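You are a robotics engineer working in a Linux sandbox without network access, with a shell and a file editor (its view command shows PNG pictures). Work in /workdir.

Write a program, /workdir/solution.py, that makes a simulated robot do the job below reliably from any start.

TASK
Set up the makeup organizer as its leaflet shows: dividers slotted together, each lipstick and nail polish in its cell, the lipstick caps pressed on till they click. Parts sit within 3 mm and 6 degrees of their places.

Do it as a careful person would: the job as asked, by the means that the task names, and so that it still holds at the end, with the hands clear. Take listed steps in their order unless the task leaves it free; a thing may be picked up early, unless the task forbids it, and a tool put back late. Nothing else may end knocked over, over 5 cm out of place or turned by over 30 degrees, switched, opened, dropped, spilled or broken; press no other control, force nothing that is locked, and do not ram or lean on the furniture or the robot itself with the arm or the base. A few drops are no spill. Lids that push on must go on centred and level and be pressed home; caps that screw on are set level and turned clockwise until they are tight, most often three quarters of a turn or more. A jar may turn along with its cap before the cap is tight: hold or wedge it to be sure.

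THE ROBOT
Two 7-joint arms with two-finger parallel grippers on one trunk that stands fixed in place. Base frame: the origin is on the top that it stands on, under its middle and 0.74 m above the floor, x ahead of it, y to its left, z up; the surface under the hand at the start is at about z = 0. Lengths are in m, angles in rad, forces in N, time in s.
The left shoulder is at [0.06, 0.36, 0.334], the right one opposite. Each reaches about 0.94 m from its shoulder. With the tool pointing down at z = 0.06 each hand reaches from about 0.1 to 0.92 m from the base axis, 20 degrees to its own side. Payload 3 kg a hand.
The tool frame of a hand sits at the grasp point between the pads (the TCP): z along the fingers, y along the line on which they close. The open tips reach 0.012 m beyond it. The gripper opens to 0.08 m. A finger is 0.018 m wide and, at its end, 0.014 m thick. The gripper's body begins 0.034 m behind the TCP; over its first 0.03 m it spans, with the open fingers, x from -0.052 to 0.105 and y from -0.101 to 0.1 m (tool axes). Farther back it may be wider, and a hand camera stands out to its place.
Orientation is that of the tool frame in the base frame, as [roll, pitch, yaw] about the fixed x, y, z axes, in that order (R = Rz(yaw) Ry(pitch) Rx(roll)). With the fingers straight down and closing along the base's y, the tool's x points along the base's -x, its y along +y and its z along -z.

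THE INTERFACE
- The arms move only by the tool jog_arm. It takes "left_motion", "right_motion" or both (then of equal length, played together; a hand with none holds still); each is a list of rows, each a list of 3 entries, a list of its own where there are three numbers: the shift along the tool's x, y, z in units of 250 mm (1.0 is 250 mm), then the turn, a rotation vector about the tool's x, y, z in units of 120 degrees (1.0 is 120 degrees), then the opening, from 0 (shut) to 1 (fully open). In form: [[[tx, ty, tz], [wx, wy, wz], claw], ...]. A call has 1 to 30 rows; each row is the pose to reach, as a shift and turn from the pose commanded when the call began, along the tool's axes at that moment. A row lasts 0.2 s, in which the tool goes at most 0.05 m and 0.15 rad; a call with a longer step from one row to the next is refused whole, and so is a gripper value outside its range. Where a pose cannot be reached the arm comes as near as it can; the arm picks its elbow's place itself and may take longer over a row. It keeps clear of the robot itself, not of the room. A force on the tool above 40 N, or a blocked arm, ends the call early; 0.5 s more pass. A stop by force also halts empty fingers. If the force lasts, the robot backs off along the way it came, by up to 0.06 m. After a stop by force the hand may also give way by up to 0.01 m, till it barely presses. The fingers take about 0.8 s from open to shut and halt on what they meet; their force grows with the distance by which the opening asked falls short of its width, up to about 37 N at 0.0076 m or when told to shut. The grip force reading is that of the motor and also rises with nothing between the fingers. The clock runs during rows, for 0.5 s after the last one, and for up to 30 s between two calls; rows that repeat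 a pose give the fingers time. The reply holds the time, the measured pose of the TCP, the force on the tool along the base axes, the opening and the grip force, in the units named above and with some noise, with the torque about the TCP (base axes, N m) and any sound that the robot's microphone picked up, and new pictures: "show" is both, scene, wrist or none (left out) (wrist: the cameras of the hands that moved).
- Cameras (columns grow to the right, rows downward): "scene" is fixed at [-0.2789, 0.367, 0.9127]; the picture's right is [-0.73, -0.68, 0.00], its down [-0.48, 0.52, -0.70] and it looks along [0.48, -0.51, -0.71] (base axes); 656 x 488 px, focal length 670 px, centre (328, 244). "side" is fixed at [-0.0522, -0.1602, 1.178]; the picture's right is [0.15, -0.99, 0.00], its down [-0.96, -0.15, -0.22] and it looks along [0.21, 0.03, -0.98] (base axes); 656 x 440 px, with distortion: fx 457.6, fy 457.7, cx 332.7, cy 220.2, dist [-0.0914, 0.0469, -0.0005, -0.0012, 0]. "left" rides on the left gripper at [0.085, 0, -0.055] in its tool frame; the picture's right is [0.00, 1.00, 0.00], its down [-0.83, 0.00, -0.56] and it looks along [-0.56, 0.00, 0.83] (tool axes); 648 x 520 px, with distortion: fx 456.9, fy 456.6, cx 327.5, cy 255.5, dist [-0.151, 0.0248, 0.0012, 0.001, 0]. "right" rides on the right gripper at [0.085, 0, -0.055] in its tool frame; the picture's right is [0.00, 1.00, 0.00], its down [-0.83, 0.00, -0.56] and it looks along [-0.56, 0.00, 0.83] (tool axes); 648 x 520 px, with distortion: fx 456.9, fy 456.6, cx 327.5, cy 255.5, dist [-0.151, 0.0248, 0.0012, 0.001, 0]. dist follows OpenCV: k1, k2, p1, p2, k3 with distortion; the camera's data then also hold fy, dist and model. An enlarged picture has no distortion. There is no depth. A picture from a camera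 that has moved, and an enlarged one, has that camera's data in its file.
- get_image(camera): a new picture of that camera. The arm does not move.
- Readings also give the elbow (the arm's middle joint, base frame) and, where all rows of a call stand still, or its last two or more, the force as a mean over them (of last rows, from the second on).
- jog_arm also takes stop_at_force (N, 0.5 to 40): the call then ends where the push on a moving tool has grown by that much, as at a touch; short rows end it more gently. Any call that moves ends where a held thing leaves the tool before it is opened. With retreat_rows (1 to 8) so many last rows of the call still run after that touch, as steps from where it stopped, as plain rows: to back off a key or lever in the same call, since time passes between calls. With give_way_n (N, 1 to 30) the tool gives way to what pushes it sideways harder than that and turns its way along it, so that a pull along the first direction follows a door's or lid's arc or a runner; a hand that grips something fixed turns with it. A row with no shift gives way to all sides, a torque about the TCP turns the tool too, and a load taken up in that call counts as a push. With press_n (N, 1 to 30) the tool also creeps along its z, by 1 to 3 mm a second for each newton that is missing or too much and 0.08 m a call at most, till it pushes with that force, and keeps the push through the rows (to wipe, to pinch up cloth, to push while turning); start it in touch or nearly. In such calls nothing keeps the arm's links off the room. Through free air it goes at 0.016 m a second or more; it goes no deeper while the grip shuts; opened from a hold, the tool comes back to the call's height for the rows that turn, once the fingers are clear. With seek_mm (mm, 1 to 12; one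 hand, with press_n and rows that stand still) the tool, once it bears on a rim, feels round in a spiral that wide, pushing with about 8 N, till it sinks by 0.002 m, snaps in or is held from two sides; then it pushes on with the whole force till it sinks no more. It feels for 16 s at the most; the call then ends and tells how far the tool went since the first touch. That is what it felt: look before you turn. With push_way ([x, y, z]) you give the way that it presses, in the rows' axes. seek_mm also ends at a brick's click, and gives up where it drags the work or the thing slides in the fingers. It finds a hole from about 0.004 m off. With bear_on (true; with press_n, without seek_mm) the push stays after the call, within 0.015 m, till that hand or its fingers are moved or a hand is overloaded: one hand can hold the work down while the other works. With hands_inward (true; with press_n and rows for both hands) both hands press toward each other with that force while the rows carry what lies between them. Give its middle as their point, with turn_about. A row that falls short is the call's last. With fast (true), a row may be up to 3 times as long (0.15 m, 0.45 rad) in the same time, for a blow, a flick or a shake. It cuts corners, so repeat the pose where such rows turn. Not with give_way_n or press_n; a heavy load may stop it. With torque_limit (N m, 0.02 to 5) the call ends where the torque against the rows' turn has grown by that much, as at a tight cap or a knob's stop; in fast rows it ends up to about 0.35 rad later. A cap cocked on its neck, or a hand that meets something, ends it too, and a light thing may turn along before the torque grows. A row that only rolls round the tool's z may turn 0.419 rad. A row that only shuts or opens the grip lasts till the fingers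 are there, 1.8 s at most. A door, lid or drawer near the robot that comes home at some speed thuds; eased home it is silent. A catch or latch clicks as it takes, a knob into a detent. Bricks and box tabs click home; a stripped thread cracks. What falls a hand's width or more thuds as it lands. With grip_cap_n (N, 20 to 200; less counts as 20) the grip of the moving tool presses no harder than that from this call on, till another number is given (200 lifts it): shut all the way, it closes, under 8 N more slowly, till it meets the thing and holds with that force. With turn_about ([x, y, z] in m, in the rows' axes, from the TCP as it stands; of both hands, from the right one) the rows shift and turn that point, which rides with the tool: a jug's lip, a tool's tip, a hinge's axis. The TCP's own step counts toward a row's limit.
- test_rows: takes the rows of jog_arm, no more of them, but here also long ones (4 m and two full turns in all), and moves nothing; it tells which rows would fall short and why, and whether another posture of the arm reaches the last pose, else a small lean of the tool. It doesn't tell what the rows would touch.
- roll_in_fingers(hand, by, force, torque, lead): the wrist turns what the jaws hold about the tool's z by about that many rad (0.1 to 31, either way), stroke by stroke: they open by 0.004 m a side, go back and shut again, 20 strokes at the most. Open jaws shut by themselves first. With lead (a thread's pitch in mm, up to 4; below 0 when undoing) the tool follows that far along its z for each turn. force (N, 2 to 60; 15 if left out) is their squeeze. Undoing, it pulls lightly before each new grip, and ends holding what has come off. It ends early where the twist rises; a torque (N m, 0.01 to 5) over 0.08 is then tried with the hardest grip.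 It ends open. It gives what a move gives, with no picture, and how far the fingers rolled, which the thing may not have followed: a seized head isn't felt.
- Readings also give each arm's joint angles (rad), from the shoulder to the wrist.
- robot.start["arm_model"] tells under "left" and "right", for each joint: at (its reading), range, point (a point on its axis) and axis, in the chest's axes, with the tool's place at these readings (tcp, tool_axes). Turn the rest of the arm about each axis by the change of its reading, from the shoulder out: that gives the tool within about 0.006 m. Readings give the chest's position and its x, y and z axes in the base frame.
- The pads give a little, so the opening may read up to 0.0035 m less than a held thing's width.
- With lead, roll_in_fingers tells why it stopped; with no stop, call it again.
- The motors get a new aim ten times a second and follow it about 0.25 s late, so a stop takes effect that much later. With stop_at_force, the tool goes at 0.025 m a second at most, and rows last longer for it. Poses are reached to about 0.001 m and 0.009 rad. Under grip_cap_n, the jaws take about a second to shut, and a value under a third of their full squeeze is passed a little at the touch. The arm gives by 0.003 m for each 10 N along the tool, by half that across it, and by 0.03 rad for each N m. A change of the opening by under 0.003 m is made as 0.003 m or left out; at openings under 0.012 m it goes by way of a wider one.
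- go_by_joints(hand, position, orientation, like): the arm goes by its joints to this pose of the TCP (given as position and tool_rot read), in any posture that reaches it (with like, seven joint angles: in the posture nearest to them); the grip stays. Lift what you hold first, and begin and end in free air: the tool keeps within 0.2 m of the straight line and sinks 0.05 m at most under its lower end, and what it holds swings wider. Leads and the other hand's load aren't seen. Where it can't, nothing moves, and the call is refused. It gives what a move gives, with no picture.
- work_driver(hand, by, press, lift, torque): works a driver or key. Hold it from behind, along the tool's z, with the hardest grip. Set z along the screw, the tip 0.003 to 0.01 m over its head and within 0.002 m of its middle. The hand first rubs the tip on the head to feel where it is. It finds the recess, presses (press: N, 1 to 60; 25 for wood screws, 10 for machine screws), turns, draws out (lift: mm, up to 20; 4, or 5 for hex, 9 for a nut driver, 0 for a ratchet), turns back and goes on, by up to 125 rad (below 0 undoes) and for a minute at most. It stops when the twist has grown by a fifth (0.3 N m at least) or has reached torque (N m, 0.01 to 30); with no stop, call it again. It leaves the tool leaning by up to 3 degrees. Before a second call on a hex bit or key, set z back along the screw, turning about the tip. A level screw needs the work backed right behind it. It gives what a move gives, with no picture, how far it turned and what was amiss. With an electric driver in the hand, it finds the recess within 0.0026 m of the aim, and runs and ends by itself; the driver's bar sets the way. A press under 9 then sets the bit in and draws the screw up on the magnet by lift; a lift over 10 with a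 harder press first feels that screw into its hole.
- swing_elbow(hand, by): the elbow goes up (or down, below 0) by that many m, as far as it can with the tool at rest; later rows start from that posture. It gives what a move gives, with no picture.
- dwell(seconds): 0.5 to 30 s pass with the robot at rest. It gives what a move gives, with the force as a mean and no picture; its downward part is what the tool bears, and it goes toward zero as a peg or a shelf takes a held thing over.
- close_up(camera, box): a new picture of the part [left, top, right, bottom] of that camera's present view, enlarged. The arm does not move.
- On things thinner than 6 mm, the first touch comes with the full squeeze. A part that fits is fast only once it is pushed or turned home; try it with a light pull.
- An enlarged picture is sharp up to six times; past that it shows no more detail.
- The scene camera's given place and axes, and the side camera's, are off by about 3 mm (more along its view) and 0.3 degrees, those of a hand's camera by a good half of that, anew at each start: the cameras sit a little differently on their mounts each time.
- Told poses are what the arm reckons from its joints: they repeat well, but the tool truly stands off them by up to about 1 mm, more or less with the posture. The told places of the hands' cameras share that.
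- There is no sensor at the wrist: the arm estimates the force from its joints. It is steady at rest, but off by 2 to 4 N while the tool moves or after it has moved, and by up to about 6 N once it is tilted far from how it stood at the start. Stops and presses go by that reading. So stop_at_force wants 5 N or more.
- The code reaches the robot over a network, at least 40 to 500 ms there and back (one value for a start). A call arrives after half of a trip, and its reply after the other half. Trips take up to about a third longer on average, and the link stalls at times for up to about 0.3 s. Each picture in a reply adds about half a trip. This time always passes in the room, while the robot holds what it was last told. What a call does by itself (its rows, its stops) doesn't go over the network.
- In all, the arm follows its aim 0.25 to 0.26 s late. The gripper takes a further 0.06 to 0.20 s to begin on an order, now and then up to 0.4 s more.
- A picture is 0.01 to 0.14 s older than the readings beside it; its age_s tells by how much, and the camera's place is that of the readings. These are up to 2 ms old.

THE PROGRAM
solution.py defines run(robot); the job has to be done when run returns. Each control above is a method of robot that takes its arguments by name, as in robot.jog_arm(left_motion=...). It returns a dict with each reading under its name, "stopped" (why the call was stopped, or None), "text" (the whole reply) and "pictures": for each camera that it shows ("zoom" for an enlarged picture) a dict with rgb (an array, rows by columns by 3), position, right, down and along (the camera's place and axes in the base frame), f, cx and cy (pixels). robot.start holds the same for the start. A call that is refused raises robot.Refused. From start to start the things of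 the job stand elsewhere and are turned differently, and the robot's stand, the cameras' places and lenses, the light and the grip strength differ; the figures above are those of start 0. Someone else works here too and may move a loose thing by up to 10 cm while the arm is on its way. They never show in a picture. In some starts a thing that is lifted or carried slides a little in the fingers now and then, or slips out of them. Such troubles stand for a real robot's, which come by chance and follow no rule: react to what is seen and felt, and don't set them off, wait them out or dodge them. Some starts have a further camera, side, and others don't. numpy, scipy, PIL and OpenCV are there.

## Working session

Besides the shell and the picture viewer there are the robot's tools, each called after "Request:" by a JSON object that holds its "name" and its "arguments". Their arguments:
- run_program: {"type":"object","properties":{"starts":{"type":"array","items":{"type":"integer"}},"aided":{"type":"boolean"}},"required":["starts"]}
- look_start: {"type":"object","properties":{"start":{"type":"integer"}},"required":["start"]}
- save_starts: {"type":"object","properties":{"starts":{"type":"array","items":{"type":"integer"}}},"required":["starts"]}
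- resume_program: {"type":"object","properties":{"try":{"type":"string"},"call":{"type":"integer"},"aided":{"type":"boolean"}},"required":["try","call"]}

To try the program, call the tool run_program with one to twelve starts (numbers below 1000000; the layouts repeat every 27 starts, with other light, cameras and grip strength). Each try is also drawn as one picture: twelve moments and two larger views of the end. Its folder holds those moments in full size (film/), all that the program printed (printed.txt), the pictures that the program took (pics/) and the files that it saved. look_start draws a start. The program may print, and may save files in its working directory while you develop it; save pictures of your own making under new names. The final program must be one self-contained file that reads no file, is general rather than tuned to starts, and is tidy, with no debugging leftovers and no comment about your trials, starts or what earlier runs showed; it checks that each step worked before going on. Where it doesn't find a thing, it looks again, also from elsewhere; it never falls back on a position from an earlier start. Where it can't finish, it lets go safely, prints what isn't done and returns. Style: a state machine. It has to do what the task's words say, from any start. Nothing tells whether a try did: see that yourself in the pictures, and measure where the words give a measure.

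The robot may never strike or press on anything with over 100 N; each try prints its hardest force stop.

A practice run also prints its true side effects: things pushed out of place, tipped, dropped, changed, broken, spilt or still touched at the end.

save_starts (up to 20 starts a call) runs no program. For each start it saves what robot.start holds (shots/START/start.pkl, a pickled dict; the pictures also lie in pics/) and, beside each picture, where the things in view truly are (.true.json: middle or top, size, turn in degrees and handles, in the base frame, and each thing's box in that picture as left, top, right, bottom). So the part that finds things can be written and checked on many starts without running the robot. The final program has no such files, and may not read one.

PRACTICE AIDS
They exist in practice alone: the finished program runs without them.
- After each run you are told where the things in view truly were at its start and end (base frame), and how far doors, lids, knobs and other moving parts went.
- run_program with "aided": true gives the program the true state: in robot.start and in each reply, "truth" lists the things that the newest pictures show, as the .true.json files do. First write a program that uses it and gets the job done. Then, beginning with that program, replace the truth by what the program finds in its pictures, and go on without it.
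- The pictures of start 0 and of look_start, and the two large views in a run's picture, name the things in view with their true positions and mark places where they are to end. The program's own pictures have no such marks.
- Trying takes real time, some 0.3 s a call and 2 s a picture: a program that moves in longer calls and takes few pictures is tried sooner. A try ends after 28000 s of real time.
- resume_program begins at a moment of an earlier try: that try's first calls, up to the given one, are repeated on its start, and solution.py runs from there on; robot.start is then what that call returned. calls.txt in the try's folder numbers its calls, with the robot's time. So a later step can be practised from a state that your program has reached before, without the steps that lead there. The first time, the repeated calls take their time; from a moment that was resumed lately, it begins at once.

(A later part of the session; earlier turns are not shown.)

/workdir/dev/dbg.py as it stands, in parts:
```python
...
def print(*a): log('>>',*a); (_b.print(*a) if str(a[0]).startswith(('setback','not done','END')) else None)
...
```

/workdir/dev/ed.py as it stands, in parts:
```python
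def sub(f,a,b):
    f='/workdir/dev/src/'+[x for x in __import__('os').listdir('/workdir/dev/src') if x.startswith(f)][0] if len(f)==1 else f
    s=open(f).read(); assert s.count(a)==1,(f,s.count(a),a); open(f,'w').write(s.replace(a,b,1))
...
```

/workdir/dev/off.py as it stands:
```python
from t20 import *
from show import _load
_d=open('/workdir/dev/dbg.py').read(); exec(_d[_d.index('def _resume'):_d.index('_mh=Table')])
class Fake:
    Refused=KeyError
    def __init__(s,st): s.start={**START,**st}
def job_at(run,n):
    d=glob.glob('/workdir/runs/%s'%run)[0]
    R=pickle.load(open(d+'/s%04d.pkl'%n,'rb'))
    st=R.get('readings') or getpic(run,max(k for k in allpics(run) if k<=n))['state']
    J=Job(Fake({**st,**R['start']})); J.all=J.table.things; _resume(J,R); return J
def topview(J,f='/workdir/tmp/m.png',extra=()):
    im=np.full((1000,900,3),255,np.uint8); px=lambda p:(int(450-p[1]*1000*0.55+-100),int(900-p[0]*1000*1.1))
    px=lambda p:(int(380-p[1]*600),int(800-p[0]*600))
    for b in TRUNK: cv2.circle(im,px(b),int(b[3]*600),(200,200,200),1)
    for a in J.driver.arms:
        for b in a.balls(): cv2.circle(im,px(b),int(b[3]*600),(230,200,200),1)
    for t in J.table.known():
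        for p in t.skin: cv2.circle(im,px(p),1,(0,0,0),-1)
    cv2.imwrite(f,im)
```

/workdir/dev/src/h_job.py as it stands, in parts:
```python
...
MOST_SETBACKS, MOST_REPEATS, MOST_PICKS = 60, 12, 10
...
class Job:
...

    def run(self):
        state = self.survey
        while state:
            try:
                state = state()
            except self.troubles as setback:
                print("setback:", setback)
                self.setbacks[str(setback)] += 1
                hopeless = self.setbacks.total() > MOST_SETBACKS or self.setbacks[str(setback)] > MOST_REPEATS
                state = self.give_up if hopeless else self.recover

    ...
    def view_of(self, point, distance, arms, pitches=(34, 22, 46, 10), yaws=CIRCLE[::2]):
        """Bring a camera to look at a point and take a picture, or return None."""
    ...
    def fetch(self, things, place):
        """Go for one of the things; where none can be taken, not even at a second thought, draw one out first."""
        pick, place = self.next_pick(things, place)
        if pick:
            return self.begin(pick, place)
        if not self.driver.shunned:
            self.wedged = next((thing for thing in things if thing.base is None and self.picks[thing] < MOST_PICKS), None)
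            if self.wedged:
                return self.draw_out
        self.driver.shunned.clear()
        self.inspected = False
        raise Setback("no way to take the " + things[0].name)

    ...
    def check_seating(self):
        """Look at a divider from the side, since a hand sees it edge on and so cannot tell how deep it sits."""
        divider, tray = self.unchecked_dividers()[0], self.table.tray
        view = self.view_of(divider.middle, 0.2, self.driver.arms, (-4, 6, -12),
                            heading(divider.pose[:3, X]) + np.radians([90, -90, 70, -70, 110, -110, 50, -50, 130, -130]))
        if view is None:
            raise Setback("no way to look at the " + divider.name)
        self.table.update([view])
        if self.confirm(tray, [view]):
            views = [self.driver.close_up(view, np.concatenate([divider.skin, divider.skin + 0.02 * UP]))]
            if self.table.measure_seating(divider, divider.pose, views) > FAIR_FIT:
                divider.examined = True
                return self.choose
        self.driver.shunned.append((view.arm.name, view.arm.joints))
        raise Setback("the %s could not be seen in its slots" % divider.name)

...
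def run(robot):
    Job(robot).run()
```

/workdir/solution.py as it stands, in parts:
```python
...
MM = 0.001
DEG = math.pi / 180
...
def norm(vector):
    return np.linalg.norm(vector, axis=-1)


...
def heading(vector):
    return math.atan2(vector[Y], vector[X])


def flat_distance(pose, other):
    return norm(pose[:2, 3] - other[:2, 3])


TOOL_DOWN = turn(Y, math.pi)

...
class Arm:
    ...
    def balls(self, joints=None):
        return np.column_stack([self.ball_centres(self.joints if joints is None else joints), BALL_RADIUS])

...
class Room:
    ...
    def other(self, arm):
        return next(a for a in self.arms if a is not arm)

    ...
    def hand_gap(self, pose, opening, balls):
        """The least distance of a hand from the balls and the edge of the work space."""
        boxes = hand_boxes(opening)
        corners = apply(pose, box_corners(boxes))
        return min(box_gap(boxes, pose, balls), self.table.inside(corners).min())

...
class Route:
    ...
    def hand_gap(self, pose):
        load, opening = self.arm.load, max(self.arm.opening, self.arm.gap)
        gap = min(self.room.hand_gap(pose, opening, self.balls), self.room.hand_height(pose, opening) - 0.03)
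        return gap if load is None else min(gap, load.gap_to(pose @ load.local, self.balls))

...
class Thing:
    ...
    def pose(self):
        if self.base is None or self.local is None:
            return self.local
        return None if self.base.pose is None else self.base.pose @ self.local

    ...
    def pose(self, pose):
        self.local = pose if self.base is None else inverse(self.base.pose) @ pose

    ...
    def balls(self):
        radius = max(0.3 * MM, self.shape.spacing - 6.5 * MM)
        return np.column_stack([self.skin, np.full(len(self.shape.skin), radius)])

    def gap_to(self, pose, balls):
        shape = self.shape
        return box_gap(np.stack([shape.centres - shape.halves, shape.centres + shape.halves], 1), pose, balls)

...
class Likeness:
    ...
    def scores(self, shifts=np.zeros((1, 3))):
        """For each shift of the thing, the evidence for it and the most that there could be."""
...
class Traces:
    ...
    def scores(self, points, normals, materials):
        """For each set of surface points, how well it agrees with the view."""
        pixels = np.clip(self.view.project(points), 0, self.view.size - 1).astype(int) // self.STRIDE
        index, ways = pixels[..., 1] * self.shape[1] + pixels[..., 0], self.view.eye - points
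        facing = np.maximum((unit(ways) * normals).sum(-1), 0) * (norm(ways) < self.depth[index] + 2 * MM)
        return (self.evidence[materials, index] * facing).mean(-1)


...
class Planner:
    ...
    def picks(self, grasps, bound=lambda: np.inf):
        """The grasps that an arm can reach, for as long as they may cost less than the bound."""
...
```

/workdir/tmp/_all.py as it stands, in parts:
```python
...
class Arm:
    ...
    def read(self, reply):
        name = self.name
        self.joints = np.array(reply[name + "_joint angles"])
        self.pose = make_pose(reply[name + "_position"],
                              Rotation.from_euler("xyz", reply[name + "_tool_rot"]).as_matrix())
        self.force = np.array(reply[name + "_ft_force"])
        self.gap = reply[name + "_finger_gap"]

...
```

```bash
J=/tmp/bash_jobs.1000/01aef375ac4a; ls $J; pkill -f t34.py; sleep 2; cat $J/stdout $J/stderr | cut -c1-230
```

```text
pid
rc
stderr
stdout
waiter
026_start24 True 267s ['tick cap l w24 c2.4/0.7 u2.0 up0 (21s)', 'tick cap r w24 c2.4/1.9 u2.0 up-0 (16s)', 'tick cap r w24 c4.1/1.9 u2.0 up-0 (36s)']
026_start25 True 286s ['tick cap r w24 c1.9/0.4 u2.0 up0 (20s)', 'tick cap r w24 c2.2/0.2 u2.0 up0 (16s)', 'tick cap r w24 c5.5/1.8 u2.0 up-0 (15s)', 'EARLY/CLEAR l polish l w17 c0.2/0.7 u2.0 up1 (21s)', 'tick cap r w35 c2.8/0.4 u
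026_start26 True 333s ['EARLY/CLEAR tick cap r w35 c8.1/0.9 u2.0 up0 (27s)', 'tick cap r w35 c2.7/0.9 u2.0 up0 (25s)']
026_start31 True 189s ['tick cap r w24 c2.3/1.0 u2.0 up0 (14s)']
026_start32 True 206s ['tick cap l w24 c1.9/0.8 u2.0 up0 (16s)', 'tick cap l w24 c2.1/1.4 u2.0 up0 (15s)', 'tick cap l w35 c2.5/1.3 u2.0 up0 (9s)', 'tick cap l w35 c2.5/1.3 u2.0 up0 (8s)']
026_start33 True 165s ['tick cap l w35 c3.1/1.2 u2.0 up0 (11s)', 'tick cap 4.1', 'tick cap l w35 c4.1/1.0 u2.0 up0 (15s)', 'tick cap r w24 c5.8/2.1 u2.0 up0 (9s)']
026_start34 True 289s ['tick cap l w24 c1.8/0.5 u2.0 up0 (21s)', 'tick cap r w24 c1.9/1.8 u2.0 up0 (33s)', 'tick cap r w35 c2.6/0.3 u2.0 up0 (35s)']
026_start35 True 219s ['tick cap r w24 c1.7/0.4 u2.0 up0 (21s)', 'tick cap l w24 c1.9/0.5 u2.0 up0 (17s)', 'tick cap r w24 c2.2/1.0 u2.0 up0 (12s)', 'tick cap r w35 c2.7/0.5 u2.0 up0 (11s)']
026_start36 True 178s ['tick cap r w24 c5.7/0.6 u2.0 up0 (14s)']
026_start37 True 211s ['tick cap 4.8', 'tick cap l w24 c2.2/1.0 u2.0 up0 (21s)', 'tick cap l w24 c2.8/2.1 u2.0 up0 (14s)']
026_start38 True 101s ['tick cap 6.0', 'tick cap r w24 c2.1/0.6 u2.0 up0 (6s)', 'tick cap 4.1']
026_start40 True 126s ['tick cap r w24 c2.2/0.4 u2.0 up0 (9s)', 'tick cap l w35 c2.8/0.0 u2.0 up0 (8s)']
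027_start54 True 161s [' divider 4.8', 'tick cap r w24 c1.9/0.6 u2.0 up0 (10s)', 'l polish 4.4', 'l polish 5.4']
027_start55 True 164s ['tick cap 4.7', 'tick cap r w24 c1.7/0.4 u2.0 up0 (12s)', 'tick cap l w35 c3.9/0.8 u2.0 up0 (11s)']
027_start57 True 148s ['tick cap 6.4', 'tick cap l w24 c2.2/1.1 u2.0 up-0 (10s)', 'tick cap r w35 c4.9/0.5 u2.0 up-0 (8s)']
027_start59 True 168s ['tick cap l w24 c1.9/0.8 u2.0 up0 (13s)', 'tick cap l w24 c2.1/1.4 u2.0 up0 (13s)', 'tick cap l w35 c2.5/1.4 u2.0 up0 (9s)', 'tick cap l w35 c2.5/1.4 u2.0 up0 (7s)']
027_start62 True 179s ['tick cap r w24 c1.7/0.5 u2.0 up0 (17s)', 'tick cap l w24 c1.9/0.7 u2.0 up0 (14s)', 'tick cap r w24 c2.2/1.2 u2.0 up0 (8s)', 'tick cap r w35 c2.7/0.6 u2.0 up0 (8s)']
027_start64 True 209s ['tick cap l w24 c1.9/0.7 u2.0 up0 (17s)', 'tick cap l w24 c3.0/2.1 u2.0 up-0 (25s)']
027_start68 True 126s ['tick cap l w24 c2.0/0.4 u2.0 up0 (10s)', 'tick cap l w24 c2.5/0.1 u2.0 up0 (10s)', 'tick cap l w42 c4.5/0.7 u2.0 up0 (7s)']
027_start69 True 138s ['EARLY/CLEAR tick cap l w24 c3.6/1.7 u2.0 up0 (15s)', 'tick cap 6.0', 'tick cap l w24 c2.1/0.5 u2.0 up0 (8s)', 'tick cap r w35 c5.0/0.4 u2.0 up-0 (19s)', 'l polish 4.4']
027_start70 True 204s ['tick cap l w24 c1.8/0.9 u2.0 up0 (15s)', 'tick cap r w24 c2.6/1.3 u2.0 up0 (15s)', 'tick cap l w24 c3.5/0.9 u2.0 up0 (14s)']
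027_start72 True 165s ['tick cap l w24 c1.7/0.5 u2.0 up0 (12s)', 'tick cap l w24 c1.8/0.5 u2.0 up0 (12s)', 'tick cap l w24 c1.9/0.4 u2.0 up0 (8s)']
027_start73 True 215s ['tick cap l w35 c2.5/0.8 u2.0 up0 (27s)', 'tick cap r w24 c3.0/1.2 u2.0 up-0 (14s)', 'tick cap l w24 c3.6/0.5 u2.0 up-0 (31s)']
027_start75 True 118s ['tick cap 5.2', 'tick cap r w24 c2.4/1.6 u2.0 up-0 (18s)', 'tick cap r w24 c2.7/1.3 u2.0 up0 (10s)']
029_start110 True 85s ['tick cap 4.7']
029_start111 True 137s ['tick cap 4.2', 'tick cap l w35 c4.7/0.6 u2.0 up0 (8s)']
029_start112 True 148s ['tick cap l w24 c1.9/0.5 u2.0 up0 (13s)', 'tick cap r w24 c2.3/1.0 u2.0 up0 (10s)']
029_start113 True 140s ['tick cap l w24 c2.3/1.4 u2.0 up0 (10s)', 'tick cap l w35 c2.5/1.3 u2.0 up0 (8s)', 'tick cap l w35 c2.5/1.3 u2.0 up0 (6s)']
029_start114 True 131s ['tick cap l w24 c2.6/1.1 u2.0 up0 (13s)', 'tick cap 4.4', 'tick cap l w35 c3.1/1.0 u2.0 up0 (10s)', 'tick cap 4.1', 'tick cap l w24 c3.7/2.0 u2.0 up0 (10s)', 'tick cap 4.2', 'tick cap r w24 c6.0/2.1 u2.0 up
029_start115 True 193s ['tick cap l w24 c1.8/0.5 u2.0 up0 (16s)', 'tick cap r w35 c2.6/0.0 u2.0 up-0 (26s)']
029_start116 True 128s ['tick cap r w24 c1.7/0.4 u2.0 up0 (9s)', 'tick cap l w24 c2.1/0.2 u2.0 up0 (7s)']
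029_start117 True 158s ['tick cap 4.8', 'tick cap l w24 c3.0/0.9 u2.0 up0 (12s)', 'tick cap r w24 c5.3/0.6 u2.0 up0 (11s)']
029_start118 True 174s ['tick cap l w24 c1.9/0.1 u2.0 up0 (15s)']
029_start119 True 78s ['tick cap l w24 c2.1/0.1 u2.0 up0 (6s)', 'tick cap r w24 c2.2/0.7 u2.0 up-0 (4s)']
029_start120 True 80s ['l polish 4.2']
029_start121 True 121s ['tick cap r w24 c1.8/0.3 u2.0 up0 (12s)', 'tick cap l w35 c2.7/0.0 u2.0 up0 (8s)']

real	51m51.113s
user	93m52.772s
sys	0m21.648s
```

```bash
cd /workdir/dev; awk 'length>120{print FILENAME":"FNR": "$0}' src/*.py; grep -n "print(\|troubles" src/*.py; python3 - <<'E'
import re,glob,collections,ast
s=''.join(open(f).read() for f in sorted(glob.glob('src/*.py')))
c=collections.Counter(re.findall(r'[A-Za-z_]\w*',s)); t=ast.parse(s); names=set()
for n in ast.walk(t):
    if isinstance(n,(ast.FunctionDef,ast.ClassDef)): names.add(n.name)
    if isinstance(n,ast.Name) and isinstance(n.ctx,ast.Store): names.add(n.id)
    if isinstance(n,ast.Attribute) and isinstance(n.ctx,ast.Store): names.add(n.attr)
    if isinstance(n,ast.arg): names.add(n.arg)
print([n for n in names if c[n]==1])
E
```

```text
src/b_arm.py:66:     near = ((local > boxes[:, 0].min(0) - 0.04 - balls[:, 3:]) & (local < boxes[:, 1].max(0) + 0.04 + balls[:, 3:])).all(1)
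src/e_see.py:297:         evidence, possible, sights = evidence + scores[best], possible + most[best], sights + most[best] / likeness.whole
src/e_see.py:366:     places = spots - (turns @ random.choice(points[materials == thing.shape.materials[0]], len(spots))[..., None])[..., 0]
src/f_find.py:58:         """The parts that are seen to first: dividers that are neither in the rack nor in the tray, and all on the tray."""
src/g_plan.py:158:                 if min(self.room.hand_gap(pose, grasp.opening, balls), grasp.thing.gap_to(pose @ grasp.hold, balls)) < 2 * MM:
src/h_job.py:118:         views = [self.view_of(point, 0.27, self.driver.arms, (8, 18), yaw + np.radians(side + np.array([0, 20, -20, 40])))
src/h_job.py:216:             self.wedged = next((thing for thing in things if thing.base is None and self.picks[thing] < MOST_PICKS), None)
src/h_job.py:421:                             heading(divider.pose[:3, X]) + np.radians([90, -90, 70, -70, 110, -110, 50, -50, 130, -130]))
src/h_job.py:30:        self.troubles = (Setback, robot.Refused)
src/h_job.py:39:            except self.troubles as setback:
src/h_job.py:40:                print("setback:", setback)
src/h_job.py:374:        print("inserted", thing.name, "left %.1f" % (left * 1e3))
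src/h_job.py:455:        print("pressed", (arm.pose[Z, 3] - pose[Z, 3]) * 1e3, clicked)
src/h_job.py:511:        with contextlib.suppress(*self.troubles):
src/h_job.py:515:        with contextlib.suppress(*self.troubles):
src/h_job.py:524:            with contextlib.suppress(*self.troubles):
src/h_job.py:528:                print("not done:", place.name)
['flat_distance']
```

```bash
cd /workdir/dev; export OMP_NUM_THREADS=1; cat > /tmp/e.py <<'E'
from ed import *
sub('a','''def flat_distance(pose, other):
    return norm(pose[:2, 3] - other[:2, 3])


''','')
sub('b','''    near = ((local > boxes[:, 0].min(0) - 0.04 - balls[:, 3:]) & (local < boxes[:, 1].max(0) + 0.04 + balls[:, 3:])).all(1)
''','''    reach = 0.04 + balls[:, 3:]
    near = ((local > boxes[:, 0].min(0) - reach) & (local < boxes[:, 1].max(0) + reach)).all(1)
''')
sub('e','''        evidence, possible, sights = evidence + scores[best], possible + most[best], sights + most[best] / likeness.whole
''','''        evidence += scores[best]
        possible += most[best]
        sights += most[best] / likeness.whole
''')
sub('e','''    places = spots - (turns @ random.choice(points[materials == thing.shape.materials[0]], len(spots))[..., None])[..., 0]
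''','''    anchors = random.choice(points[materials == thing.shape.materials[0]], len(spots))
    places = spots - (turns @ anchors[..., None])[..., 0]
''')
sub('f','"""The parts that are seen to first: dividers that are neither in the rack nor in the tray, and all on the tray."""','"""The parts that are seen to first: loose dividers, and whatever has fallen onto the tray."""')
sub('g','''                if min(self.room.hand_gap(pose, grasp.opening, balls), grasp.thing.gap_to(pose @ grasp.hold, balls)) < 2 * MM:
''','''                gaps = self.room.hand_gap(pose, grasp.opening, balls), grasp.thing.gap_to(pose @ grasp.hold, balls)
                if min(gaps) < 2 * MM:
''')
sub('h','''        views = [self.view_of(point, 0.27, self.driver.arms, (8, 18), yaw + np.radians(side + np.array([0, 20, -20, 40])))
                 for side in (0, 120, 240)]
''','''        yaws = yaw + np.radians([0, 20, -20, 40])
        views = [self.view_of(point, 0.27, self.driver.arms, (8, 18), yaws + side * DEG) for side in (0, 120, 240)]
''')
sub('h','''        if not self.driver.shunned:
            self.wedged = next((thing for thing in things if thing.base is None and self.picks[thing] < MOST_PICKS), None)
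            if self.wedged:
                return self.draw_out
''','''        self.wedged = next((thing for thing in things if thing.base is None and self.picks[thing] < MOST_PICKS), None)
        if self.wedged and not self.driver.shunned:
            return self.draw_out
''')
sub('h','''        view = self.view_of(divider.middle, 0.2, self.driver.arms, (-4, 6, -12),
                            heading(divider.pose[:3, X]) + np.radians([90, -90, 70, -70, 110, -110, 50, -50, 130, -130]))
''','''        yaws = heading(divider.pose[:3, X]) + np.radians([90, -90, 70, -70, 110, -110, 50, -50, 130, -130])
        view = self.view_of(divider.middle, 0.2, self.driver.arms, (-4, 6, -12), yaws)
''')
sub('h','''        print("inserted", thing.name, "left %.1f" % (left * 1e3))
''','')
sub('h','''        print("pressed", (arm.pose[Z, 3] - pose[Z, 3]) * 1e3, clicked)
''','')
sub('h','''        self.troubles = (Setback, robot.Refused)
''','')
sub('h','''    def run(self):
        state = self.survey
''','''    def run(self):
        """Any error counts as a setback, so that the robot is never left standing with a part in its hand."""
        state = self.survey
''')
sub('h','except self.troubles as setback:','except Exception as setback:')
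s=open('src/h_job.py').read().replace('suppress(*self.troubles)','suppress(Exception)'); open('src/h_job.py','w').write(s)
E
./py /tmp/e.py; ./build.sh src/*.py; awk 'length>120' ../solution.py; wc ../solution.py; rm -rf ../tmp/src_030; cp -r src ../tmp/src_030; tail -32 ../solution.py
```

```text
  2528  15490 128700 ../solution.py

    def recover(self):
        for arm in self.driver.arms:
            if self.room.hand_height(arm.pose, arm.opening) < 0.09:
                self.rise(arm)
        return self.choose

    def give_up(self):
        """Put down what is held: on an open place if there is a way to one, else right under the hand."""
        arm, self.place = self.arm, None
            if arm and arm.load:
                self.carry()
                self.set_down()
            if arm and arm.load:
                self.driver.feel(arm, above(arm.aim, -arm.aim[Z, 3]), SLOW, 6)
                self.let_go(None, arm.load.pose)
            self.recover()
        return self.finish

    def finish(self):
        for arm in self.driver.arms:
                self.driver.park(arm)
        for place in self.places:
            if not place.is_done():
                print("not done:", place.name)


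def run(robot):
    Job(robot).run()
```

```bash
cd /workdir; wc -l solution.py; ls; diff <(cat solution.py) <(cat solution.py) && echo same; python3 -c "import ast;ast.parse(open('solution.py').read())"
```

```text
2528 solution.py
__pycache__
dev
pics
runs
shots
solution.py
start0
tmp
same
```

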